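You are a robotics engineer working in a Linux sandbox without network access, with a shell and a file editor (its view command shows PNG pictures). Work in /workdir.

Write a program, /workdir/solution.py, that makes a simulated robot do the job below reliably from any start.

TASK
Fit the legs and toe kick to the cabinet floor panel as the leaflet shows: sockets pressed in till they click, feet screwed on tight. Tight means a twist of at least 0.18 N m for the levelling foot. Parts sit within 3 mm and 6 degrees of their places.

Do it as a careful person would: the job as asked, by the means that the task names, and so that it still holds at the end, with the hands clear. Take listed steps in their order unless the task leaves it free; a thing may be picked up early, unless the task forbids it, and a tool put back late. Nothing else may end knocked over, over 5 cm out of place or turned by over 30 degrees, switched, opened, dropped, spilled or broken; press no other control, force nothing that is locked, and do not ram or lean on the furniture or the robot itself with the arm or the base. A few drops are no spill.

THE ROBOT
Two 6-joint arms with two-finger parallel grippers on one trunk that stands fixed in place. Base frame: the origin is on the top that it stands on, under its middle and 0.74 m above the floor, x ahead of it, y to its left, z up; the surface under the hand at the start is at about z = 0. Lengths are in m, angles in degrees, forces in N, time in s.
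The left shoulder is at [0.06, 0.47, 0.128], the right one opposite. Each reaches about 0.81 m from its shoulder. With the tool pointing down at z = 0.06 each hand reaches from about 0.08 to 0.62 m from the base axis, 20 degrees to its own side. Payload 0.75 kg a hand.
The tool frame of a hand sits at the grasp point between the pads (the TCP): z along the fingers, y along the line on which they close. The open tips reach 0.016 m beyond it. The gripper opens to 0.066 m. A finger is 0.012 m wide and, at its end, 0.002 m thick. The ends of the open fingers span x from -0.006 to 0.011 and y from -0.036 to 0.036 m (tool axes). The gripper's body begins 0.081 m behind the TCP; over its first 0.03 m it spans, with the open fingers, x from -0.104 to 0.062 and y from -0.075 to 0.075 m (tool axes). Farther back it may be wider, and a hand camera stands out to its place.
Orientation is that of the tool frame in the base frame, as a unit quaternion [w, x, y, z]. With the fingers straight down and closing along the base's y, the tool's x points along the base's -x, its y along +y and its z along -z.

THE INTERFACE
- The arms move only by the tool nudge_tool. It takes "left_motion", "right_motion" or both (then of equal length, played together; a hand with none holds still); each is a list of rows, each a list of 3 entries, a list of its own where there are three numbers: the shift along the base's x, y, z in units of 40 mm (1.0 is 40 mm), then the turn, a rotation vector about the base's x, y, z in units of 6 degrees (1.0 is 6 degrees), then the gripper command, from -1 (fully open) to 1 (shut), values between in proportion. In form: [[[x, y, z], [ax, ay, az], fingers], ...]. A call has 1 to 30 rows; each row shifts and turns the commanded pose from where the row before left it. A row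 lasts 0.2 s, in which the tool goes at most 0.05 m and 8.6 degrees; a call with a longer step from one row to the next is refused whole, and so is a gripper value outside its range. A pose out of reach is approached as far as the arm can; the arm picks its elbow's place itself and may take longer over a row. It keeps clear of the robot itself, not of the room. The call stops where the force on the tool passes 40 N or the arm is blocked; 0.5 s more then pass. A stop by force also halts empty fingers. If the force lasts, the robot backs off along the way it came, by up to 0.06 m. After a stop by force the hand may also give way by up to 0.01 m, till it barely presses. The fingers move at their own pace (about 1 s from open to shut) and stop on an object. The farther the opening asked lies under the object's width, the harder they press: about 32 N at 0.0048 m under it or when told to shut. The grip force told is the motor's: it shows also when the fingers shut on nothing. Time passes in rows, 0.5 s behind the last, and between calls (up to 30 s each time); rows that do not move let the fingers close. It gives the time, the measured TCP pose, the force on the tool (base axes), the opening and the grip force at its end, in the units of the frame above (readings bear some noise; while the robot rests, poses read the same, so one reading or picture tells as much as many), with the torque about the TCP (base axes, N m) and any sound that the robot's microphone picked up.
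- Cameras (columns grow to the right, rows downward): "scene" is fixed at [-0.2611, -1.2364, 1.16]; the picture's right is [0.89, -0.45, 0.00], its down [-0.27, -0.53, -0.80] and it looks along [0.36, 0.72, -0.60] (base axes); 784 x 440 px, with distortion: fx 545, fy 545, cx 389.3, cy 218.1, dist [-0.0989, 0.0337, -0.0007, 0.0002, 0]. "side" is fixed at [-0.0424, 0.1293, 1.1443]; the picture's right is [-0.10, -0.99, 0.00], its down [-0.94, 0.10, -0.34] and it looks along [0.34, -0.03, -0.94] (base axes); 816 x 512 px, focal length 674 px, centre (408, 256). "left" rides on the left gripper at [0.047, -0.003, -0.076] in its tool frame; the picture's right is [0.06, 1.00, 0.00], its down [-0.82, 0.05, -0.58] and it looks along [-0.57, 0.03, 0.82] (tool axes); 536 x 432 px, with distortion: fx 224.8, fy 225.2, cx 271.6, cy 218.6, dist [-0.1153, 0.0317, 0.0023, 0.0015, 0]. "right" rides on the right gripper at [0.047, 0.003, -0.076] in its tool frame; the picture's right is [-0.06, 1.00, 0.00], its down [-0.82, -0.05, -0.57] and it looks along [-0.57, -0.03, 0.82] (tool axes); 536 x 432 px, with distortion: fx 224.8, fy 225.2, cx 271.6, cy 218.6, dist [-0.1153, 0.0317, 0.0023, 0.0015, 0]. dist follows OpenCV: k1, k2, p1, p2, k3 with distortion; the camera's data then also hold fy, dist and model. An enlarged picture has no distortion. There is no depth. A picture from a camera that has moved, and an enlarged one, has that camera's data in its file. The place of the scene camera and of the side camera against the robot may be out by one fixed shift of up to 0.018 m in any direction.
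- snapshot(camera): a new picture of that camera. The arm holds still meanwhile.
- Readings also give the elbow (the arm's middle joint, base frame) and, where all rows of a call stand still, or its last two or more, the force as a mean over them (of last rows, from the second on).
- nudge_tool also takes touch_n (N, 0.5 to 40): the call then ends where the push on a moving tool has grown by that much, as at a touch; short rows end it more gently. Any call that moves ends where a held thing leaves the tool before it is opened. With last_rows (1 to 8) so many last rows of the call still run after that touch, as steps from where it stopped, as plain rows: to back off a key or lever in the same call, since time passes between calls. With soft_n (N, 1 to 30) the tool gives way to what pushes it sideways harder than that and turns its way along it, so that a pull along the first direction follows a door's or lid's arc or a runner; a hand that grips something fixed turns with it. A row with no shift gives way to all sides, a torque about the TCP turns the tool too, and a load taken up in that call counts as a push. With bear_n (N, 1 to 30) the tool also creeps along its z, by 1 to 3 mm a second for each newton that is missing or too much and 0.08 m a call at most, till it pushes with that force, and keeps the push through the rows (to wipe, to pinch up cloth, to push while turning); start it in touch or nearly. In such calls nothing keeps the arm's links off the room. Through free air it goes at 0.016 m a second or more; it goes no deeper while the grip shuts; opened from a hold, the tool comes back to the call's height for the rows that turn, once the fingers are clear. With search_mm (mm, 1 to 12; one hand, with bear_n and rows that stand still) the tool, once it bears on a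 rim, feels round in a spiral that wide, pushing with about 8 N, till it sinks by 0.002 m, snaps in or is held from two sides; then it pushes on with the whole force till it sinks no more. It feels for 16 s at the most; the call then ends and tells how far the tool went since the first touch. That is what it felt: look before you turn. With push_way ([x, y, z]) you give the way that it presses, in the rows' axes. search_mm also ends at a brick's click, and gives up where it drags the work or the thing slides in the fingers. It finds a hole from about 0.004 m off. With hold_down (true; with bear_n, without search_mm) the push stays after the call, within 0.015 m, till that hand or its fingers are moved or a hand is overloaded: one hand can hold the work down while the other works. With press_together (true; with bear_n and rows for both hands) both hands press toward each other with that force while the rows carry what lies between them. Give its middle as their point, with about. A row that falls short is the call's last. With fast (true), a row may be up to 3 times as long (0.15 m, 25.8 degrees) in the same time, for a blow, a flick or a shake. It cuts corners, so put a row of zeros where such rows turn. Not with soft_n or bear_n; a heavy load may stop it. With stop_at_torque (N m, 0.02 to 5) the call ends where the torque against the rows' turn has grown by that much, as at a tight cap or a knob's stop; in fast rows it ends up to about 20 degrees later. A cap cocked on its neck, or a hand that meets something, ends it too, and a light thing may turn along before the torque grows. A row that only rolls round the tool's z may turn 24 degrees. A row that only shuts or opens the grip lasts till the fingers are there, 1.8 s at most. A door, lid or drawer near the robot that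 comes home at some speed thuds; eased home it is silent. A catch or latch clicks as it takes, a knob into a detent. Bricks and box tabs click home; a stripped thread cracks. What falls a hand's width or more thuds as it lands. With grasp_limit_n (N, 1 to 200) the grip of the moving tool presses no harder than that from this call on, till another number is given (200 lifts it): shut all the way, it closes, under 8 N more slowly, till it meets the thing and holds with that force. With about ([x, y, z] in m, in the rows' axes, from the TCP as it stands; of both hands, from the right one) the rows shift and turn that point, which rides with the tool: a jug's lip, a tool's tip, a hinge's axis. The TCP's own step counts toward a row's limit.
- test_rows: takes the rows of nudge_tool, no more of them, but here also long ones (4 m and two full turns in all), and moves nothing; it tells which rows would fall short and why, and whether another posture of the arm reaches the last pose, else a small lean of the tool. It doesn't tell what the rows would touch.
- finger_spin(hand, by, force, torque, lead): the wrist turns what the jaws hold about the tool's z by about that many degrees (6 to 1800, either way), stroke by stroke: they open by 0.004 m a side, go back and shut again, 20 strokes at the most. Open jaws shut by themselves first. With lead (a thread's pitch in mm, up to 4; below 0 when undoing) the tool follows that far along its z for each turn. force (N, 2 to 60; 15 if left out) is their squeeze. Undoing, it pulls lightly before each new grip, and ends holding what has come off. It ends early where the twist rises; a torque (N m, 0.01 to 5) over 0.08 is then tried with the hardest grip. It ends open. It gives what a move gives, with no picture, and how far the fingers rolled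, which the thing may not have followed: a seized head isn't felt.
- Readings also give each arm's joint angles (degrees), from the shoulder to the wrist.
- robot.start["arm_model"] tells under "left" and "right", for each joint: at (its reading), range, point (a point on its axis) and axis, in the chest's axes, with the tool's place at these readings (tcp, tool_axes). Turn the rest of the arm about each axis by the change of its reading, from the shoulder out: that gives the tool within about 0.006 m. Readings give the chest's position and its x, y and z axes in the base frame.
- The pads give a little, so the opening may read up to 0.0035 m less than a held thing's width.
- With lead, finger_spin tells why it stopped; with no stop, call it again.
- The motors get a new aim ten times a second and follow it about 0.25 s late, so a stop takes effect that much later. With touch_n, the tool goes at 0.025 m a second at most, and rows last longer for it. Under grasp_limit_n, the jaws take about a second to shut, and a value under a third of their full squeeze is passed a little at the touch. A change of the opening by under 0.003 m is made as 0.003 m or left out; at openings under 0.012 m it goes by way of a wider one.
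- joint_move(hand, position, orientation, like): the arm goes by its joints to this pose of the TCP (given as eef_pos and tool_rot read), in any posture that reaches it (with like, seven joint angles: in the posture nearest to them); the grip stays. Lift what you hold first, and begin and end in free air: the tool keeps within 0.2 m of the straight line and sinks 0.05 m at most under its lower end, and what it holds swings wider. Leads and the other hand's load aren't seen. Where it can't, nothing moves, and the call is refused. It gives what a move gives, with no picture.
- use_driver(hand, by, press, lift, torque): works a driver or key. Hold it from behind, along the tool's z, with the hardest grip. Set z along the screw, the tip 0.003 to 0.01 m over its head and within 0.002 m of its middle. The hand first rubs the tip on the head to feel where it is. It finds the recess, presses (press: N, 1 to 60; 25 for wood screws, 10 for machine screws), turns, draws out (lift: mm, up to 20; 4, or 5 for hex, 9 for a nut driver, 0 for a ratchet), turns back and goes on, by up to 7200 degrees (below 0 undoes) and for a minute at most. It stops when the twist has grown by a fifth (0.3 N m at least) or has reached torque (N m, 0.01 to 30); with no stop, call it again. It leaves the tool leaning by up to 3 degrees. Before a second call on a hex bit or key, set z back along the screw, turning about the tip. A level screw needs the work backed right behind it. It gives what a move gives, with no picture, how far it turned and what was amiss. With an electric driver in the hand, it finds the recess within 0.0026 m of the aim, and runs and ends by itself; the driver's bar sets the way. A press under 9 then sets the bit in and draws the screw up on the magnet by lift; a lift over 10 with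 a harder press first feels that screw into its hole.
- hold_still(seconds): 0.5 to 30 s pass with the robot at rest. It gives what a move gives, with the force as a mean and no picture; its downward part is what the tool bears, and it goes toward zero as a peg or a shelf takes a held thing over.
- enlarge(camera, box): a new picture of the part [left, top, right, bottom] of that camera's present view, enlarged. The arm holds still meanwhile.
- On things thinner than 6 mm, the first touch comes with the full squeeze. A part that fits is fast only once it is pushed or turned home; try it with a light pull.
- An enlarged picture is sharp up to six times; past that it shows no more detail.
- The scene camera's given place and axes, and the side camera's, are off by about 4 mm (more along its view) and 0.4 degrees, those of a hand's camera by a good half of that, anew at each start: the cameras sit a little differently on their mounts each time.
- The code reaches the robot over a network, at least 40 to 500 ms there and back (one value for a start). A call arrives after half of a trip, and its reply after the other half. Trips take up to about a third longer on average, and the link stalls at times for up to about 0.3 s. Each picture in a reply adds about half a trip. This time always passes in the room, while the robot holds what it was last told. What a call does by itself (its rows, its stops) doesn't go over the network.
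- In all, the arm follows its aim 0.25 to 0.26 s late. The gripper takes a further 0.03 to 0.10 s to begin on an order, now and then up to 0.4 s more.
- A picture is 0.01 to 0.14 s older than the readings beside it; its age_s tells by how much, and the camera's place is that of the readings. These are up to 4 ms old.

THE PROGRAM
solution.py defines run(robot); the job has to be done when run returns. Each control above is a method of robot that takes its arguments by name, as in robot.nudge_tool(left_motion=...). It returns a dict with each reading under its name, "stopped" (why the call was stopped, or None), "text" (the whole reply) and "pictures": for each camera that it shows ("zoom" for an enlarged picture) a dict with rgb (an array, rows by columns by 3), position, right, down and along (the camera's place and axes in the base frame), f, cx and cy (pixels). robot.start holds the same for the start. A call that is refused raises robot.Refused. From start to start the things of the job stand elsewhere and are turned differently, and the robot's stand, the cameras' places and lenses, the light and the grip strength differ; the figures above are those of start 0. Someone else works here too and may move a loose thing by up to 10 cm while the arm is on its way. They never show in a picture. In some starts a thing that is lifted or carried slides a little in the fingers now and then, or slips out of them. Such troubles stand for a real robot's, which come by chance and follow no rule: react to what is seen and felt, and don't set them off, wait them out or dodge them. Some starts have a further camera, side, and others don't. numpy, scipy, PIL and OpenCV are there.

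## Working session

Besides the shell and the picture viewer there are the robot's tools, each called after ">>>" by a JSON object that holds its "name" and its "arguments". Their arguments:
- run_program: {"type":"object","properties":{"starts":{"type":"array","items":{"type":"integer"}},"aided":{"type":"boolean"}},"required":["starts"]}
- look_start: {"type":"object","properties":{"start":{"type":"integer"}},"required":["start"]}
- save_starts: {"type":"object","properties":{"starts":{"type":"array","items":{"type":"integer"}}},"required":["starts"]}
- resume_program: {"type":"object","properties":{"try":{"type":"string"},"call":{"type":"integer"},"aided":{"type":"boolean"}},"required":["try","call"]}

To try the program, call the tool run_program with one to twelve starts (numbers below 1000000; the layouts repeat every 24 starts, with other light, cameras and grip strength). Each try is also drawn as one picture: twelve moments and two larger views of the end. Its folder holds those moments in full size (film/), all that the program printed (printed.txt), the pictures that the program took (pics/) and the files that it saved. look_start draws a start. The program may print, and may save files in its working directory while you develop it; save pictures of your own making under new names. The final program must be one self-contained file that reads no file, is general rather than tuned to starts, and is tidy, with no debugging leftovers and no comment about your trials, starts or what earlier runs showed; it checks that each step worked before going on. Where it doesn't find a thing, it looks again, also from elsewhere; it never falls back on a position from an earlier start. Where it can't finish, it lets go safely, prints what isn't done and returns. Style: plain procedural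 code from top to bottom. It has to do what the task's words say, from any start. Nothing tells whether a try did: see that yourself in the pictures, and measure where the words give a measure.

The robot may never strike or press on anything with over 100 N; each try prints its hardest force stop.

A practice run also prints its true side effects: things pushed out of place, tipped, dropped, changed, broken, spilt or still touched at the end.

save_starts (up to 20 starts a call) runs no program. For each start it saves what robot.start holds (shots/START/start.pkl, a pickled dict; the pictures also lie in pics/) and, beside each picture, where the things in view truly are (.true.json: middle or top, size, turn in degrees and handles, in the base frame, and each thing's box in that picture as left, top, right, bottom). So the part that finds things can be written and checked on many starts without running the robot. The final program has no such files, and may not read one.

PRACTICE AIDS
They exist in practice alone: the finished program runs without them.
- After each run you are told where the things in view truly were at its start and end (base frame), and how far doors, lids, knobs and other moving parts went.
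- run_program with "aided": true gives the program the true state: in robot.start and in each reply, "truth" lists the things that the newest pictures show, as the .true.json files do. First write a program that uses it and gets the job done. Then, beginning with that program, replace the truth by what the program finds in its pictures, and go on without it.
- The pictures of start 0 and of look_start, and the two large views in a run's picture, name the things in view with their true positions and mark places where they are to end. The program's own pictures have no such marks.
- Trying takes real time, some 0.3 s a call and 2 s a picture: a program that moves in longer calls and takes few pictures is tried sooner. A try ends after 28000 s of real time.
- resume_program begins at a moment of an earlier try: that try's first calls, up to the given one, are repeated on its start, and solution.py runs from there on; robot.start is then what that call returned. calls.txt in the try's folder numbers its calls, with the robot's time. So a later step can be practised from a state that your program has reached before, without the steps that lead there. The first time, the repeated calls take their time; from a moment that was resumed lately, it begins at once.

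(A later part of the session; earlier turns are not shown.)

```bash
cd /workdir && cat src/00_head.py src/10_geometry.py src/20_shapes.py src/30_parts.py src/40_fit.py
```

```text
"""Fits sockets, legs, clips, toe kick and feet to a cabinet floor panel, guided by the hand cameras."""

from functools import cache

import cv2
import numpy as np
from numpy.linalg import inv, norm
from scipy.optimize import least_squares
from scipy.spatial import ConvexHull
from scipy.spatial.transform import Rotation

MM = 0.001
DEG = np.pi / 180
UP = np.array([0.0, 0.0, 1.0])
FAINT_EDGE = 0.008


# ---------------------------------------------------------------- poses (4 x 4 matrices, metres)

def rotation(vector):
    return cv2.Rodrigues(np.asarray(vector, float))[0]


def pose(position=(0, 0, 0), yaw=0.0, matrix=None):
    result = np.eye(4)
    result[:3, :3] = rotation([0, 0, yaw]) if matrix is None else matrix
    result[:3, 3] = position
    return result


def apply(frame, points):
    return np.asarray(points, float) @ frame[:3, :3].T + frame[:3, 3]


def difference(to, start):
    """Shift and rotation vector, in base axes, that lead from one pose to another."""
    turn = Rotation.from_matrix(to[:3, :3] @ start[:3, :3].T).as_rotvec()
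    return np.r_[to[:3, 3] - start[:3, 3], turn]


def displaced(frame, step):
    return pose(frame[:3, 3] + step[:3], matrix=rotation(step[3:]) @ frame[:3, :3])


def raised(frame, height):
    return pose([0, 0, height]) @ frame


def turned(frame, vector, about):
    """The pose rotated by a rotation vector about a point of the base frame."""
    matrix = rotation(vector)
    return pose(about - matrix @ about, matrix=matrix) @ frame


def yaw_of(frame):
    return np.arctan2(frame[1, 0] - frame[0, 1], frame[0, 0] + frame[1, 1])


def tilt_of(frame):
    return np.arccos(min(1.0, abs(frame[2, 2])))


def levelled(frame, height=None):
    x, y, z = frame[:3, 3]
    return pose([x, y, z if height is None else height], yaw_of(frame))


def wrapped(angle, period=2 * np.pi):
    return (angle + period / 2) % period - period / 2


def spacing(one, other):
    return norm(one[:2, 3] - other[:2, 3])


# ---------------------------------------------------------------- shapes (given in millimetres)

def rectangle(width, depth, z, chamfer=0.0, centre=(0, 0)):
    x, y, c = width / 2, depth / 2, chamfer
    corners = [(x, -y), (x, y), (-x, y), (-x, -y)]
    if chamfer:
        corners = [(x, c - y), (x, y - c), (x - c, y), (c - x, y),
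                   (-x, y - c), (-x, c - y), (c - x, -y), (x - c, -y)]
    return np.c_[np.add(corners, centre), np.full(len(corners), z)] * MM


def circle(diameter, z, centre=(0, 0), sides=32):
    angles = np.arange(sides) * 2 * np.pi / sides
    return np.c_[diameter / 2 * np.c_[np.cos(angles), np.sin(angles)] + centre, np.full(sides, z)] * MM


def solid(*outlines):
    """The convex body round these outlines: its corners, faces and edges.

    An edge is (start, end, normals of its two faces, whether it shows between two visible faces).
    """
    hull = ConvexHull(np.concatenate(outlines))
    edges = []
    for i, neighbours in enumerate(hull.neighbors):
        for k, j in enumerate(neighbours):
            one, other = hull.equations[i, :3], hull.equations[j, :3]
            if i < j and one @ other < 0.9999:
                edges.append((*hull.points[np.delete(hull.simplices[i], k)], one, other, one @ other < 0.85))
    return {"corners": hull.points, "faces": np.unique(hull.equations.round(6), axis=0), "edges": edges}


def block(width, depth, bottom, top, chamfer=0.0, centre=(0, 0)):
    return solid(*(rectangle(width, depth, z, chamfer, centre) for z in (bottom, top)))


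def cylinder(diameter, bottom, top, centre=(0, 0), sides=32):
    return solid(*(circle(diameter, z, centre, sides) for z in (bottom, top)))


def opening(outline):
    """The edges of an opening in a face that looks up."""
    return [(a, b, UP, UP, True) for a, b in zip(outline, np.roll(outline, -1, axis=0))]


def shape(solids, openings=(), step=2.0):
    """Solids and sample points along their edges, about one step apart."""
    samples = []
    for a, b, one, other, sharp in [edge for body in solids for edge in body["edges"]] + list(openings):
        count = max(1, round(norm(b - a) / (step * MM)))
        for share in (np.arange(count) + 0.5) / count:
            samples.append(np.r_[a + share * (b - a), (b - a) / norm(b - a), one, other, sharp])
    return {"solids": solids, "samples": np.array(samples)}


def joined(members):
    """One shape made of several, each given with its pose."""
    solids, samples = [], []
    for model, frame in members:
        solids += [{"faces": body["faces"] @ inv(frame)} for body in model["solids"]]
        own = model["samples"]
        samples.append(np.c_[apply(frame, own[:, :3]), own[:, 3:12] @ np.kron(np.eye(3), frame[:3, :3].T), own[:, 12]])
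    return {"solids": solids, "samples": np.concatenate(samples)}


# ---------------------------------------------------------------- the things of the job

PANEL_TOP = 18 * MM
SITES = [(-125, 12), (125, 12), (-125, -98), (125, -98)]
HOLES = [(x + dx, y + dy) for x, y in SITES for dx in (-16, 16) for dy in (-16, 16)]
EYES = [(-125, -19.3), (125, -19.3)]

SHAPES = {
    "panel": shape([block(340, 280, 0, 18)],
                   [edge for hole in HOLES for edge in opening(circle(8.3, 18, hole, 12))], step=5),
    "socket": shape([solid(rectangle(56, 56, 9.5, 6), rectangle(56, 56, 14.5, 6), rectangle(54, 54, 15.5, 5.4)),
                     cylinder(52.6, 15.5, 35)], opening(rectangle(34, 34, 35))),
    "leg": shape([solid(rectangle(24, 24, 0, 1.2), rectangle(30, 30, 3, 3), rectangle(30, 30, 65, 3),
                        rectangle(28, 28, 66, 2.4)), solid(circle(25.7, 66), circle(25.7, 86), circle(23, 88))]),
    "clip": shape([block(40, 40, 0, 14), block(14, 24.5, 0, 7.3, centre=(0, 32.25)),
                   solid(circle(7.8, 7.3, (0, 38), 12), circle(7.8, 24, (0, 38), 12), circle(3, 30, (0, 38), 12))],
                  opening(rectangle(31, 31, 14))),
    "foot": shape([solid(circle(53, 25), circle(53, 35), circle(51, 36)), cylinder(35, 0, 25)]),
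    "board": shape([block(340, 16, 0, 92)] + [cylinder(17.8, 38, 53, eye, 16) for eye in EYES]
                   + [block(40, 1.5, 35, 54.5, centre=(x, -8.75)) for x, _ in EYES],
                   [edge for eye in EYES for edge in opening(circle(9.5, 53, eye, 12))], step=3),
    "leaflet": shape([solid(rectangle(160, 430, 0, centre=(80, 0)), rectangle(10, 430, 270, centre=(150, 0)))], step=20),
    "pole": shape([cylinder(120, 0, 45, sides=12), cylinder(76, 45, 600, sides=12)], step=20),
    "pedestal": shape([cylinder(210, 0, 25, sides=12), cylinder(185, 25, 110, sides=12),
                       cylinder(145, 110, 300, sides=12)], step=20),
}
PARTS = {"socket": 4, "leg": 4, "clip": 2, "board": 1, "foot": 4}

# For each part (mm): the height at which the fingertips hold it, its width there and the opening to come with;
# the headings from which the hand can take it, and how many turns of it look alike.
HANDLING = {
    "socket": {"height": 22, "width": 52, "opening": 66, "headings": range(0, 360, 45), "alike": 4},
    "leg": {"height": 52, "width": 30, "opening": 54, "headings": range(0, 360, 90), "alike": 4},
    "clip": {"height": 6, "width": 40, "opening": 60, "headings": (90, 270), "alike": 1},
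    "board": {"height": 70, "width": 16, "opening": 46, "headings": (0, 180), "alike": 1},
    "foot": {"height": 27, "width": 52, "opening": 66, "headings": range(0, 360, 45), "alike": 8},
}

# For each part (mm and N): its height over the panel's top when it is pushed home; how far above that it may first
# touch, is guided, and may seem to be when it will go no deeper; how hard it is tried till it is guided and how hard
# it is pressed. A foot is screwed on from there.
FITS = {
    "socket": {"seat": -9, "touch": 9, "guided": 7.7, "slack": 1.2, "trial": 11, "force": 33},
    "leg": {"seat": 6, "touch": 20, "guided": 14, "slack": 2.5, "trial": 9, "force": 25},
    "clip": {"seat": 26, "touch": 68, "guided": 43, "slack": 2.5, "trial": 4, "force": 14},
    "board": {"seat": 0, "touch": 17.5, "guided": 9, "slack": 4, "trial": 4, "force": 14},
    "foot": {"seat": 81, "touch": 13, "guided": 10, "slack": 2.5, "trial": 4, "force": 8},
}
THREAD_PITCH = 3 * MM
THREAD_LENGTH = 9 * MM

HAND_BODY = [block(54, 152, -104, -73), block(56, 50, -138, -86, centre=(-85, 0)),
             block(26, 26, -100, -72, centre=(52, 0)), block(68, 68, -200, -104)]


def fingers(gap):
    """The two fingers in the tool's frame."""
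    inner = gap / MM / 2
    return [solid(rectangle(13, 2, 16, centre=(0, side * (inner + 1))),
                  *(rectangle(60, 22, z, centre=(0, side * (inner + 23))) for z in (-52, -80))) for side in (-1, 1)]


def corners_of(kind, frame):
    return apply(frame, np.concatenate([body["corners"] for body in SHAPES[kind]["solids"]]))


def of_kind(world, kind):
    return [thing for thing in world["things"] if thing["kind"] == kind]


def all_but(world, *spared):
    return [thing for thing in world["things"] if all(thing is not own for own in spared)]


def distance_to(points, things):
    """For each point about how far it is from the nearest of these things; below zero inside one."""
    nearest = np.full(len(points), np.inf)
    for thing in things:
        local = apply(inv(thing["pose"]), points)
        for body in SHAPES[thing["kind"]]["solids"]:
            nearest = np.minimum(nearest, (local @ body["faces"][:, :3].T + body["faces"][:, 3]).max(axis=1))
    return nearest


def over_panel(world, frame):
    return distance_to([[*frame[:2, 3], PANEL_TOP / 2]], [world["panel"]])[0] < 0


def nearest_turn(kind, frame, like):
    """Of the poses in which a part looks the same, the one that is turned most like another."""
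    turn = yaw_of(inv(like) @ frame)
    period = 2 * np.pi / HANDLING[kind]["alike"]
    return frame @ pose(yaw=(0 if kind == "foot" else wrapped(turn, period)) - turn)


def all_turns(kind, frame):
    return [frame @ pose(yaw=turn) for turn in np.linspace(0, 2 * np.pi, HANDLING[kind]["alike"], endpoint=False)]


def seat(world, kind, site):
    """The pose of a part that is pushed home at this site. The first two sites are those of the front legs."""
    x, y = (0, 69.3) if kind == "board" else SITES[site]
    return world["panel"]["pose"] @ pose([x * MM, y * MM, PANEL_TOP + FITS[kind]["seat"] * MM])


def free_sites(world, kind):
    return [site for site in range(PARTS[kind]) if all(thing["site"] != site for thing in of_kind(world, kind))]


def off_seat(world, thing, site):
    """The shift and turn by which a part is off its seat at this site."""
    return difference(thing["pose"], nearest_turn(thing["kind"], seat(world, thing["kind"], site), thing["pose"]))


def site_of(world, thing, tolerance=6.5 * MM):
    """The site at which a part has gone in, or None."""
    kind = thing["kind"]
    for site in range(PARTS[kind]):
        offset = off_seat(world, thing, site)
        shifts = corners_of(kind, thing["pose"]) - corners_of(kind, displaced(thing["pose"], -offset * [1, 1, 0, 0, 0, 1]))
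        if norm(shifts, axis=1).max() < tolerance and offset[2] < FITS[kind]["guided"] * MM and tilt_of(thing["pose"]) < 8 * DEG:
            return site
    return None


# ---------------------------------------------------------------- fitting shapes to pictures

def slopes_of(view):
    """The picture's gradients along its columns and its rows."""
    tone = cv2.GaussianBlur(np.sqrt(view["rgb"].astype(np.float32) / 255), (0, 0), 0.8)
    return [cv2.Sobel(tone, cv2.CV_32F, *axis, scale=1 / 8) for axis in ((1, 0), (0, 1))]


def project(view, points):
    """Pixels and depths of points of the base frame."""
    local = (points - view["camera"][:3, 3]) @ view["camera"][:3, :3]
    depth = np.maximum(local[..., 2], 1e-3)
    return local[..., :2] / depth[..., None] * view["f"] + view["centre"], depth


def on_plane(view, pixels, z):
    """The points at height z that these pixels show."""
    pixels = np.atleast_2d(pixels)
    rays = np.c_[(pixels - view["centre"]) / view["f"], np.ones(len(pixels))] @ view["camera"][:3, :3].T
    eye = view["camera"][:3, 3]
    return eye + rays * ((z - eye[2]) / np.minimum(rays[:, 2], -1e-3))[:, None]


def inside_picture(view, pixels, border=2):
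    height, width = view["rgb"].shape[:2]
    return np.all((pixels >= border) & (pixels <= [width - 1 - border, height - 1 - border]), axis=-1)


def hidden(points, eye, solids, frame, margin):
    """Which points the solids, placed at frame and grown by margin, hide from the eye."""
    points, eye = apply(inv(frame), points), apply(inv(frame), eye)
    result = np.zeros(len(points), bool)
    for body in solids:
        normals = body["faces"][:, :3]
        rate = (points - eye) @ normals.T
        share = (margin - body["faces"][:, 3] - normals @ eye) / np.where(rate == 0, 1e-12, rate)
        enter = np.where(rate < 0, share, 0).max(axis=1)
        result |= enter < np.minimum(np.where(rate >= 0, share, 1).min(axis=1), 1)
    return result


def visible_edges(view, model, frame, blockers=()):
    """The model's edge samples that the view shows: points and directions in the model's frame."""
    samples, eye = model["samples"], view["camera"][:3, 3]
    towards = apply(inv(frame), eye) - samples[:, :3]
    one, other = (np.sum(samples[:, k:k + 3] * towards, axis=1) > 0 for k in (6, 9))
    samples = samples[(one != other) | (one & (samples[:, 12] > 0))]
    samples = samples[inside_picture(view, project(view, apply(frame, samples[:, :3]))[0])]
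    for solids, place, margin in [(model["solids"], frame, -0.2 * MM), *view["blockers"], *blockers]:
        samples = samples[~hidden(apply(frame, samples[:, :3]), eye, solids, place, margin)]
    return samples[:, :6]


def on_outline(view, model, frame, samples):
    """Those samples behind which nothing more of the model lies, unless they are too few."""
    eye = view["camera"][:3, 3]
    beyond = eye + 3 * (apply(frame, samples[:, :3]) - eye)
    outer = ~hidden(beyond, eye, model["solids"], frame, -0.3 * MM)
    return samples[outer] if outer.sum() > 20 else samples


def edge_offsets(view, samples, frame, reach):
    """For each sample, the likeliest edge across it within reach (m).

    Gives the offsets (pixels), their trust (0 to 1) and how they change with the pose.
    """
    points = apply(frame, samples[:, :3])
    pixels, depth = project(view, points)
    along = project(view, points + samples[:, 3:] @ frame[:3, :3].T * 1e-4)[0] - pixels
    normals = along[:, ::-1] * [1, -1] / np.maximum(norm(along, axis=1), 1e-9)[:, None]
    width = np.clip(reach * view["f"] / depth, 1.5, 40)[:, None]
    steps = np.arange(-np.ceil(width.max()) - 1, np.ceil(width.max()) + 1.1, 0.5)
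    grid = (pixels[:, None] + steps[None, :, None] * normals[:, None]).astype(np.float32)
    gx, gy = (cv2.remap(slope, grid, None, cv2.INTER_LINEAR) for slope in view["slopes"])
    nx, ny = normals[:, 0, None, None], normals[:, 1, None, None]
    across, beside = norm(gx * nx + gy * ny, axis=2), norm(gx * ny - gy * nx, axis=2)
    middle = across[:, 1:-1]
    peak = (middle > across[:, :-2]) & (middle >= across[:, 2:]) & (np.abs(steps[1:-1]) <= width)
    strength = np.maximum(middle - 1.5 * beside[:, 1:-1], 0) ** 2
    trust = peak * strength / (strength + (FAINT_EDGE * max(1, reach / (1.5 * MM))) ** 2)
    best = np.argmax(trust * (1 - 0.6 * (steps[1:-1] / width) ** 2).clip(0), axis=1)
    rows = np.arange(len(samples))
    before, at, after = (across[rows, best + k] for k in range(3))
    offsets = steps[best + 1] + 0.25 * (before - after) / np.minimum(before - 2 * at + after, -1e-9)
    slant = np.sum(normals * (pixels - view["centre"]), axis=1) / view["f"]
    pull = np.c_[normals, -slant] @ view["camera"][:3, :3].T * (view["f"] / depth)[:, None]
    trust = trust[rows, best]
    return np.where(trust > 0, offsets, 0), trust, np.c_[pull, np.cross(points - frame[:3, 3], pull)], width[:, 0]


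def fit(views, model, guess, spread, reach, blockers=()):
    """Refine a pose by the edges in the views.

    spread: how far the guess may be out in x, y, z (m) and about them (rad); reach: how far to
    look for edges at first (m). Gives the pose, the share of its edges that were found and the
    pose's covariance.
    """
    views = [view | {"slopes": slopes_of(view)} for view in views]
    frame, prior = guess, np.diag(1 / np.square(spread))
    share, information = 0.0, prior
    for round_, span in enumerate(np.geomspace(reach, 0.4 * MM, 9)):
        if round_ % 3 == 0:
            shown = [(view, visible_edges(view, model, frame, blockers)) for view in views]
            shown = [(view, on_outline(view, model, frame, samples) if span > 3.5 * MM else samples)
                     for view, samples in shown if len(samples) > 8]
        if not shown:
            return guess, 0.0, inv(prior)
        offsets, trust, slopes, width = (np.concatenate(column) for column in zip(
            *[edge_offsets(view, samples, frame, span) for view, samples in shown]))
        step, noise = np.zeros(6), np.maximum(width / 2.5, 0.5)
        for _ in range(4):
            weights = trust / (1 + ((offsets - slopes @ step) / noise) ** 2) ** 2 / (3 * noise) ** 2
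            information = prior + slopes.T @ (slopes * weights[:, None])
            step = np.linalg.solve(information, slopes.T @ (weights * offsets) + prior @ difference(guess, frame))
        frame = displaced(frame, step)
        share = np.mean(trust * (np.abs(offsets - slopes @ step) < 0.7 * width))
    return frame, share, inv(information)
```

```bash
cd /workdir && cat src/50_arm.py src/60_search.py src/62_find.py
```

```text
# ---------------------------------------------------------------- the arms

UPPER_ARM = np.array([0.05955, 0.0, 0.3])
FOREARM = 0.3
WRIST_TO_TOOL = 0.1998
LONGEST_REACH = 0.596
JOINT_RANGES = np.array([[-168, 168], [-97, 64], [25, 172], [-100, 100], [12, 119], [-167, 167]]) * DEG
JOINT_PLAY = np.array([0.3, 0.55, 0.38, 0.09, 0.07, 0.2]) * DEG
JOINT_STIFFNESS = np.array([100, 265, 227, 40, 45, 30])
JOINT_SAG = np.array([0, 2.1, 1.9, 3.0, 3.5, 0]) * DEG
WIDEST_GAP = 66 * MM


def pitch(angle):
    return pose(matrix=rotation([0, angle, 0]))


def forward(arm, joints):
    """The tool's pose at these six joint angles."""
    spin = -arm["side"]
    elbow = pose(arm["shoulder"], spin * joints[0]) @ pitch(joints[1]) @ pose(UPPER_ARM) @ pitch(joints[2])
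    wrist = elbow @ pose(FOREARM * UP, spin * joints[3]) @ pitch(joints[4])
    return wrist @ pose(WRIST_TO_TOOL * UP, spin * joints[5])


def levers(arm, joints, point=(0, 0, 0)):
    """How a point of the tool moves with each joint: one row for each."""
    spot = apply(forward(arm, joints), point)
    return np.array([apply(forward(arm, joints + 1e-4 * unit), point) - spot for unit in np.eye(6)]) / 1e-4


def wrist_of(tool):
    return tool[:3, 3] - WRIST_TO_TOOL * tool[:3, 2]


def wrist_angles(arm, joints, orientation):
    """The last three joint angles that, after the first three of these, give the tool this orientation."""
    spin = -arm["side"]
    rest = rotation([0, -joints[1] - joints[2], 0]) @ rotation([0, 0, -spin * joints[0]]) @ orientation
    return [spin * np.arctan2(rest[1, 2], rest[0, 2]), np.arccos(np.clip(rest[2, 2], -1, 1)),
            spin * np.arctan2(rest[2, 1], -rest[2, 0])]


def inverse(arm, tool):
    """The joint angles for this pose of the tool, elbow up; the arm stretches towards a pose out of reach."""
    x, y, z = wrist_of(tool) - arm["shoulder"]
    upper, kink = norm(UPPER_ARM), np.arctan2(UPPER_ARM[0], UPPER_ARM[2])
    bend = np.arccos(np.clip((x * x + y * y + z * z - upper ** 2 - FOREARM ** 2) / (2 * upper * FOREARM), -1, 1))
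    lean = np.arctan2(np.hypot(x, y), z) - np.arctan2(FOREARM * np.sin(bend), upper + FOREARM * np.cos(bend))
    joints = [-arm["side"] * np.arctan2(y, x), lean - kink, bend + kink]
    return np.r_[joints, wrist_angles(arm, joints, tool[:3, :3])]


def stretch_of(arm, tool):
    return norm(wrist_of(tool) - arm["shoulder"])


def in_reach(arm, tool):
    if stretch_of(arm, tool) > LONGEST_REACH:
        return False
    joints = inverse(arm, tool)
    return np.all((joints > JOINT_RANGES[:, 0]) & (joints < JOINT_RANGES[:, 1]))


def tool_down(position, yaw):
    """Fingers straight down, with the camera looking along the heading yaw."""
    return pose(position, yaw) @ pitch(np.pi)


def camera_pose(picture):
    axes = np.c_[picture["right"], picture["down"], picture["along"]]
    return pose(picture["position"], matrix=Rotation.from_matrix(axes).as_matrix())


def tool_reading(reply, name):
    turn = Rotation.from_quat(np.roll(reply[name + "_tool_rot"], -1))
    return pose(reply[name + "_eef_pos"], matrix=turn.as_matrix())


def make_arm(start, name, side):
    """An arm's state. The true joint angles are the readings plus the offsets, found by calibration."""
    lens = start["pictures"][name]
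    mount = inv(tool_reading(start, name)) @ camera_pose(lens)
    shoulder = np.array([0.06, 0.47 * side, 0.128])
    arm = {"name": name, "side": side, "given_shoulder": shoulder, "shoulder": shoulder, "given_mount": mount,
           "mount": mount, "offsets": np.zeros(6), "play": np.zeros(6), "opening": WIDEST_GAP, "load": None,
           "clicked": False, "lens": lens}
    note_readings(arm, start)
    return arm


def note_readings(arm, reply):
    """Take the joint angles from a reply, and refine them by the tool's position, which reads more finely."""
    name, nominal = arm["name"], arm | {"shoulder": arm["given_shoulder"]}
    joints = np.delete(reply[name + "_joint angles"], 2) * DEG
    slopes, miss = levers(nominal, joints), reply[name + "_eef_pos"] - forward(nominal, joints)[:3, 3]
    arm["readings"] = joints + slopes @ np.linalg.solve(slopes.T @ slopes + 0.15 ** 2 * np.eye(3), miss)
    arm["gap"] = reply[name + "_finger_gap"]


def joints_of(arm):
    return arm["readings"] + arm["offsets"]


def tool_of(arm):
    return forward(arm, joints_of(arm))


def command_for(arm, readings, play):
    """The commanded pose at which the joints rest at these readings: ahead by their play, and above by their sag."""
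    return forward(arm, readings + play + JOINT_SAG * levers(arm, readings, -0.11 * UP)[:, 2])


def row(arm, step=np.zeros(6)):
    fingers = 1 - 2 * arm["opening"] / WIDEST_GAP
    return [(step[:3] / (40 * MM)).tolist(), (step[3:] / (6 * DEG)).tolist(), float(fingers)]


def nudge(robot, arm, rows, **options):
    reply = robot.nudge_tool(**{arm["name"] + "_motion": rows}, **options)
    note_readings(arm, reply)
    arm["clicked"] |= "snap" in reply["text"]
    if reply["stopped"]:
        arm["play"] = np.zeros(6)
    return reply


def rows_along(arm, path, pace=1.0):
    """Rows that lead through these joint angles. Each joint is led ahead by its play, so that it follows at once."""
    rows, joints = [], joints_of(arm)
    command = command_for(arm, arm["readings"], arm["play"])
    for goal in path:
        whole = difference(forward(arm, goal), forward(arm, joints))
        count = int(max(norm(whole[:3]) / (36 * MM), np.abs(goal - joints).max() / (8.2 * DEG)) / pace) + 1
        moving = np.abs(goal - joints) > np.maximum(JOINT_PLAY / 8, 0.02 * DEG)
        arm["play"] = np.where(moving, np.sign(goal - joints) * JOINT_PLAY, arm["play"])
        for between in np.linspace(joints, goal, count + 1)[1:]:
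            following = command_for(arm, between - arm["offsets"], arm["play"])
            step = difference(following, command)
            parts = int(max(norm(step[:3]) / (49 * MM), norm(step[3:]) / (8.5 * DEG)) / max(pace, 1)) + 1
            rows += [row(arm, step / parts)] * parts
            command = following
        joints = goal
    return rows


def move(robot, arm, path, pace=1.0, rest=1, **options):
    """Lead the arm through a list of joint angles. Gives the last reply, which tells whether it was stopped."""
    if pace > 1:
        options["fast"] = True
    # Where a joint moves little, what it falls short by shows its play; not so while a nearly straight elbow swings.
    telling = (np.abs(path[-1] - joints_of(arm)) < 1.5 * DEG) | [True, False, False, False, False, False]
    telling[1] &= telling[2] or min(path[-1][2], joints_of(arm)[2]) > 55 * DEG
    q0, p0 = joints_of(arm), arm["play"]  #dbg
    rows = rows_along(arm, path, pace) + [row(arm)] * rest
    for first in range(0, len(rows), 30):
        reply = nudge(robot, arm, rows[first:first + 30], **options)
        if reply["stopped"]:
            return reply
    MOVES.append((SPY.n, arm["name"], q0, p0, list(path), arm["play"], joints_of(arm), reply[arm["name"] + "_ft_force"], arm["load"] is not None))  #dbg
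    arm["play"] = np.clip(arm["play"] + telling * (path[-1] - joints_of(arm)), -JOINT_PLAY, JOINT_PLAY)
    return reply


def line(arm, start, goal):
    """Joint angles along the straight line from one pose of the tool to another."""
    step = difference(goal, start)
    count = int(max(norm(step[:3]) / (18 * MM), norm(step[3:]) / (6 * DEG))) + 1
    return [inverse(arm, displaced(start, step * share)) for share in np.linspace(0, 1, count + 1)[1:]]


def go_straight(robot, arm, goal, rest=1):
    """Tells whether the tool got there unhindered."""
    return not move(robot, arm, line(arm, tool_of(arm), goal), 0.6, rest)["stopped"]


def swung(arm, joints, goal, point):
    """These joint angles with the wrist, which has the least play, swung so that a point of the tool is where the goal
    has it. Also gives the angle of that swing."""
    spot = apply(goal, point)
    planned, actual = wrist_of(goal) - spot, wrist_of(forward(arm, joints)) - spot
    swing = np.cross(planned, actual) / norm(planned) / norm(actual)
    return np.r_[joints[:3], wrist_angles(arm, joints, rotation(swing) @ goal[:3, :3])], norm(swing)


def settle(robot, arm, goal, point, tolerance):
    """Bring the tool to the goal so that a point that rides with it is within the tolerance, seen from above."""
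    before = np.full(3, np.inf)
    for _ in range(6):
        tool = tool_of(arm)
        miss, turn = apply(goal, point) - apply(tool, point), difference(goal, tool)[3:]
        log('    settle', miss / MM, turn / DEG, arm["play"] / DEG)  #dbg
        log('    short:', [l for l in SPY.last["text"].split("\n") if 'short' in l]) if norm(miss) > 12 * MM else None  #dbg
        level, upright = abs(miss[2]) < 2 * MM, norm(turn[:2]) < 1.2 * DEG and abs(turn[2]) < 0.6 * DEG
        hindered = norm(miss) > 18 * MM or norm(miss) > 6 * MM and norm(miss - before) < 1 * MM
        if hindered or level and upright and norm(miss[:2]) < tolerance:
            break
        before = miss
        joints, swing = swung(arm, joints_of(arm), goal, point)
        if move(robot, arm, [joints if level and swing < 0.9 * DEG else inverse(arm, goal)], rest=2)["stopped"]:
            return False
    return norm(apply(goal, point) - apply(tool_of(arm), point)) < 4 * MM


def urge(robot, arm, change):
    """Change the motors' aims by these angles. What the joints don't follow stays in their play, as a push."""
    aim = arm["readings"] + arm["play"]
    step = difference(*(command_for(arm, arm["readings"], arm["play"] + more) for more in (change, 0)))
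    parts = int(max(norm(step[:3]) / (20 * MM), norm(step[3:]) / (4 * DEG))) + 1
    reply = nudge(robot, arm, [row(arm, step / parts)] * parts + [row(arm)] * 2)
    if not reply["stopped"]:
        arm["play"] = aim + change - arm["readings"]
    return reply


def set_fingers(robot, arm, opening):
    arm["opening"] = opening
    return nudge(robot, arm, [row(arm)])


def look(robot, arm, around=None):
    """A view from the arm's camera: all of it, or enlarged round some points of the base frame."""
    lens = arm["lens"]
    size = np.array(lens["rgb"].shape[1::-1])
    low, high = np.zeros(2), size
    if around is not None:
        local = apply(inv(tool_of(arm) @ arm["mount"]), around)
        flat = np.clip(local[:, :2] / np.maximum(local[:, 2:], 0.01), -1.5, 1.5)
        pixels = flat * (1 + lens["dist"][0] * np.minimum(np.sum(flat ** 2, axis=1), 1))[:, None] * lens["f"]
        half = size * np.clip(np.max(np.ptp(pixels, axis=0) / size) / 2 + 0.04, 0.1, 0.5)
        middle = np.clip((pixels.min(axis=0) + pixels.max(axis=0)) / 2 + [lens["cx"], lens["cy"]], half, size - half)
        low, high = middle - half, middle + half
    picture = robot.enlarge(camera=arm["name"], box=[int(edge) for edge in (*low, *high)])["pictures"]["zoom"]
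    arm["readings"] = inverse(arm | {"shoulder": arm["given_shoulder"]}, camera_pose(picture) @ inv(arm["given_mount"]))
    return aligned({"rgb": picture["rgb"], "f": picture["f"], "centre": np.array([picture["cx"], picture["cy"]]),
                    "arm": arm, "readings": arm["readings"], "fingers": fingers(arm["gap"])})


def aligned(view):
    """The view with its camera and the fingers in it placed by the arm's present calibration."""
    arm = view["arm"]
    tool = forward(arm, view["readings"] + arm["offsets"])
    return view | {"camera": tool @ arm["mount"], "blockers": [(view["fingers"], tool, 2 * MM)]}


# ---------------------------------------------------------------- searching the table

CELL = 3 * MM
GRID = np.stack(np.meshgrid(np.arange(-0.06, 0.76, CELL), np.arange(-0.75, 0.81, CELL), indexing="ij"), axis=-1)
WHITE, PLAIN, GREY, DARK, ORANGE, EDGE = range(6)


def along(outline, count):
    """So many points on each side of an outline."""
    shares = (np.arange(count) + 0.5) / count
    return np.concatenate([outline + share * (np.roll(outline, -1, axis=0) - outline) for share in shares])


def lined_up(start, end, count):
    return np.linspace(start, end, count) * MM


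# For each kind: the range of turns to try, and probes as (points at one height, look, whether it is to show there).
ROUND_PROBES = [(circle(width, 32, sides=12), DARK, width < 52) for width in (30, 46, 62, 84)]
PROBES = {
    "panel": (180 * DEG, [(along(rectangle(310, 250, 18), 5), WHITE, True),
                          (along(rectangle(370, 310, 18), 5), WHITE, False)]),
    "leaflet": (15 * DEG, [(along(rectangle(80, 405, 10, centre=(52, 0)), 7), PLAIN, True),
                           (along(rectangle(104, 435, 10, centre=(50, 0)), 7), PLAIN, False)]),
    "socket": (0, ROUND_PROBES),
    "foot": (0, ROUND_PROBES),
    "leg": (0, [(circle(14, z, sides=4), GREY, True) for z in (10, 50, 80)]
            + [(circle(width, z, sides=8), GREY, False) for width, z in ((50, 32), (38, 80))]),
    "clip": (360 * DEG, [(along(rectangle(35, 35, 10), 2), ORANGE, True), (rectangle(12, 12, 10), ORANGE, False),
                         (lined_up((0, 26, 10), (0, 40, 10), 3), ORANGE, True)]),
    "board": (180 * DEG, [(lined_up((-165, y, 92), (165, y, 92), 16), EDGE, y != 0) for y in (-8, 0, 0, 8)]
              + [(lined_up((-x, 0, 92), (x, 0, 92), 2), EDGE, x == 170) for x in (160, 170)]),
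}


def looks_of(view):
    """Masks of the pixels that are white, colourless, grey, dark, orange or on an edge, and of those beside the fingers.

    Colours are judged against the wood of the table.
    """
    tone = np.log(cv2.GaussianBlur(view["rgb"].astype(np.float32), (0, 0), 0.7) + 6)
    warmth, redness, light = tone[..., 0] - tone[..., 2], tone[..., 0] - tone[..., 1], tone[..., 1]
    height, width = light.shape
    pixels = np.stack(np.meshgrid(np.arange(1.5, width, 4), np.arange(1.5, height, 4)), axis=-1)
    free = ~hidden(on_plane(view, pixels.reshape(-1, 2), 0), view["camera"][:3, 3], *view["blockers"][0])
    free = cv2.resize(free.reshape(pixels.shape[:2]).astype(np.float32), (width, height)) > 0.9
    lit = free & (light >= np.percentile(light[free], 25))
    wood = lit & (warmth > np.percentile(warmth[lit], 90) - 0.2)
    plain = warmth < np.median(warmth[wood]) - 0.22
    white = plain & (tone[..., 2] > np.median(tone[..., 2][wood]) + 0.15)
    grey = plain & (light < np.median(light[wood]))
    dark = (light < np.median(light[wood]) - 0.6) & (warmth < np.median(warmth[wood]))
    orange = (redness > np.median(redness[wood]) + 0.28) & ~plain
    slope = sum(np.sum(slope ** 2, axis=2) for slope in slopes_of(view))
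    edge = slope / (slope + (2 * FAINT_EDGE) ** 2)
    return (np.dstack([white, plain, grey, dark, orange, edge, free]) * free[..., None] * 255).astype(np.uint8)


def evidence(views, z):
    """For each cell of the grid at height z, the share of the views that show each look there. Steep views count most."""
    points = np.dstack([GRID, np.full(GRID.shape[:2], z)])
    total = np.zeros((*GRID.shape[:2], 7), np.float32)
    for view in views:
        if "looks" not in view:
            view["looks"] = looks_of(view)
        rays = points - view["camera"][:3, 3]
        weight = (rays[..., 2] ** 2 / np.sum(rays ** 2, axis=2)) ** 2
        pixels = project(view, points)[0].astype(np.float32)
        total += cv2.remap(view["looks"], pixels, None, cv2.INTER_LINEAR) * weight[..., None]
    return total[..., :6] / (total[..., 6:] + 5)


def candidates(views, kind, count, maps, base=0.0, allowed=True):
    """The likeliest poses of a thing that stands at height base, with their scores. maps keeps the evidence."""
    turns, probes = PROBES[kind]
    reach = max(norm(points[:, :2], axis=1).max() for points, _, _ in probes)
    border, layers = int(reach / CELL) + 1, []
    for points, look_, wanted in probes:
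        z = round(base + points[0, 2], 3)
        if z not in maps:
            maps[z] = evidence(views, z)
        layer = np.pad(maps[z][..., look_], border)
        layers.append((layer if wanted else 1 - layer) / len(points) / len(probes))
    rows, columns = GRID.shape[:2]
    best, best_yaw = np.zeros((2, rows, columns))
    for yaw in np.linspace(-turns / 2, turns / 2, int(turns * reach / CELL) + 1):
        score = np.zeros((rows, columns), np.float32)
        for (points, _, _), layer in zip(probes, layers):
            for i, j in np.round(apply(pose(yaw=yaw), points)[:, :2] / CELL).astype(int) + border:
                score += layer[i:i + rows, j:j + columns]
        best_yaw[score > best] = yaw
        best = np.maximum(best, score * allowed)
    found = []
    for _ in range(count):
        cell = np.unravel_index(best.argmax(), best.shape)
        found.append((pose([*GRID[cell], base], best_yaw[cell]), best[cell]))
        best[norm(GRID - GRID[cell], axis=2) < 35 * MM] = 0
    return found


# How far a guess may be out, in x, y, z and about them.
STANDING = [6 * MM, 6 * MM, 2 * MM, 0.3 * DEG, 0.3 * DEG, 12 * DEG]
RELEASED = [3 * MM] * 3 + [DEG, DEG, 3 * DEG]
HELD = [3 * MM] * 3 + [2 * DEG] * 3
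SLID = [5 * MM] * 3 + [6 * DEG] * 3

SHIFTS = np.array([[0, 0, 0], [4, 0, 0], [-4, 0, 0], [0, 4, 0], [0, -4, 0], [0, 0, 7], [0, 0, -7]]) * MM
OTHER_TURNS = {"socket": (0, 30, 60), "leg": (0, 30, 60), "board": (0, 180)}
LEAST_SCORE = {"socket": 0.76, "foot": 0.76, "leg": 0.74, "clip": 0.78, "board": 0.68}
USUAL_SHARE = {"socket": 0.7, "foot": 0.8, "leg": 0.62, "clip": 0.62, "board": 0.62}
CLOSE_SHARE = {"socket": 0.76, "foot": 0.69, "leg": 0.72, "clip": 0.87, "board": 0.6}
LEAST_QUALITY = 0.68
RACK_HEIGHT = 10 * MM


def best_views(views, kind, frame):
    """The few views that show most of a thing, from near and from above."""
    def merit(view):
        eye = view["camera"][:3, 3]
        shown = inside_picture(view, project(view, corners)[0]) & ~hidden(corners, eye, *view["blockers"][0])
        return shown.mean() ** 3 * (eye[2] - frame[2, 3]) / norm(eye - frame[:3, 3]) ** 2

    corners = corners_of(kind, frame)
    merits = np.array([merit(view) for view in views])
    return [views[i] for i in np.argsort(-merits)[:3] if merits[i] > 0.4 * merits.max()]


def examine(views, kind, guess):
    """Fit a standing part near the guess. Gives its pose and its quality: how well it fits, 1 being as usual."""
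    views = best_views(views, kind, guess)
    fits = [fit(views, SHAPES[kind], guess @ pose(yaw=turn * DEG), STANDING, 7 * MM)
            for turn in OTHER_TURNS.get(kind, (0,))]
    frame, share, _ = max(fits, key=lambda result: result[1])
    return frame, share / USUAL_SHARE[kind]


def fit_close(view, kind, guess, spread, others, wider):
    """A part's pose in a close view, or None. If it fits poorly at the guess, the others are tried with a wider spread."""
    fits = [fit([view], SHAPES[kind], guess, spread, spread[0] + MM)]
    if fits[0][1] < 0.9 * CLOSE_SHARE[kind]:
        fits += [fit([view], SHAPES[kind], other, wider, wider[0] + MM) for other in others]
    frame, share, _ = max(fits, key=lambda result: result[1] + 0.04 * (result is fits[0]))
    log('  ' + ('load' if spread is HELD else 'left' if spread is RELEASED else 'seen'), kind, round(share / CLOSE_SHARE[kind], 2), rel(nearest_turn(kind, frame, guess), guess), round(fits[0][1] / CLOSE_SHARE[kind], 2), truth_near(frame, kind) or '')  #dbg
    save(view, [(SHAPES[kind], frame)], 'close') if len(fits) > 1 else None  #dbg
    return nearest_turn(kind, frame, guess) if share > 0.74 * CLOSE_SHARE[kind] else None


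def missing(world):
    return [kind for kind, total in PARTS.items() if len(of_kind(world, kind)) < total]


def add_part(world, kind, frame):
    """Add a part to the world, unless that place is taken or none of its kind is missing."""
    thing = {"kind": kind, "pose": frame, "done": False}
    thing["site"] = site_of(world, thing)
    others = all_but(world, world["panel"])
    apart = distance_to(corners_of(kind, frame), others).min() > -3 * MM
    apart &= all(spacing(frame, other["pose"]) > 25 * MM for other in others)
    if kind in missing(world) and (apart if thing["site"] is None else thing["site"] in free_sites(world, kind)):
        world["things"].append(thing)


def find_parts(world, views):
    """Add those missing parts that the views show to the world. Gives the spots that deserve a closer look."""
    cells = np.c_[GRID.reshape(-1, 2), np.full(GRID[..., 0].size, 9 * MM)]
    to_panel = distance_to(cells, [world["panel"]]).reshape(GRID.shape[:2])
    vacant = distance_to(cells + 15 * MM * UP, world["things"]).reshape(GRID.shape[:2]) > 5 * MM
    vacant &= np.any([norm(GRID - arm["shoulder"][:2], axis=2) < 0.72 for arm in world["arms"]], axis=0)
    maps, found = {}, []
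    for kind in missing(world):
        grounds = [(0.0, to_panel > 0), (PANEL_TOP, to_panel < 0)] + [(RACK_HEIGHT, to_panel > 0)] * (kind == "board")
        for base, ground in grounds:
            for guess, score in candidates(views, kind, 2 * PARTS[kind] + 1, maps, base, vacant & ground):
                if score > LEAST_SCORE[kind]:
                    found.append((*examine(views, kind, guess), kind))
        if kind == world["step"]:
            found += [(*examine(views, kind, seat(world, kind, site)), kind) for site in free_sites(world, kind)]
    found.sort(key=lambda result: -result[1])
    for frame, quality, kind in found:
        if quality > LEAST_QUALITY:
            add_part(world, kind, frame)
    log('  found', [(kind, round(quality, 2), frame[:3, 3].round(3).tolist()) for frame, quality, kind in found[:22]], 'missing', missing(world))  #dbg
    return [frame[:3, 3] for frame, _, kind in found
            if kind in missing(world) and distance_to([frame[:3, 3] + 25 * MM * UP], world["things"])[0] > 5 * MM]
```

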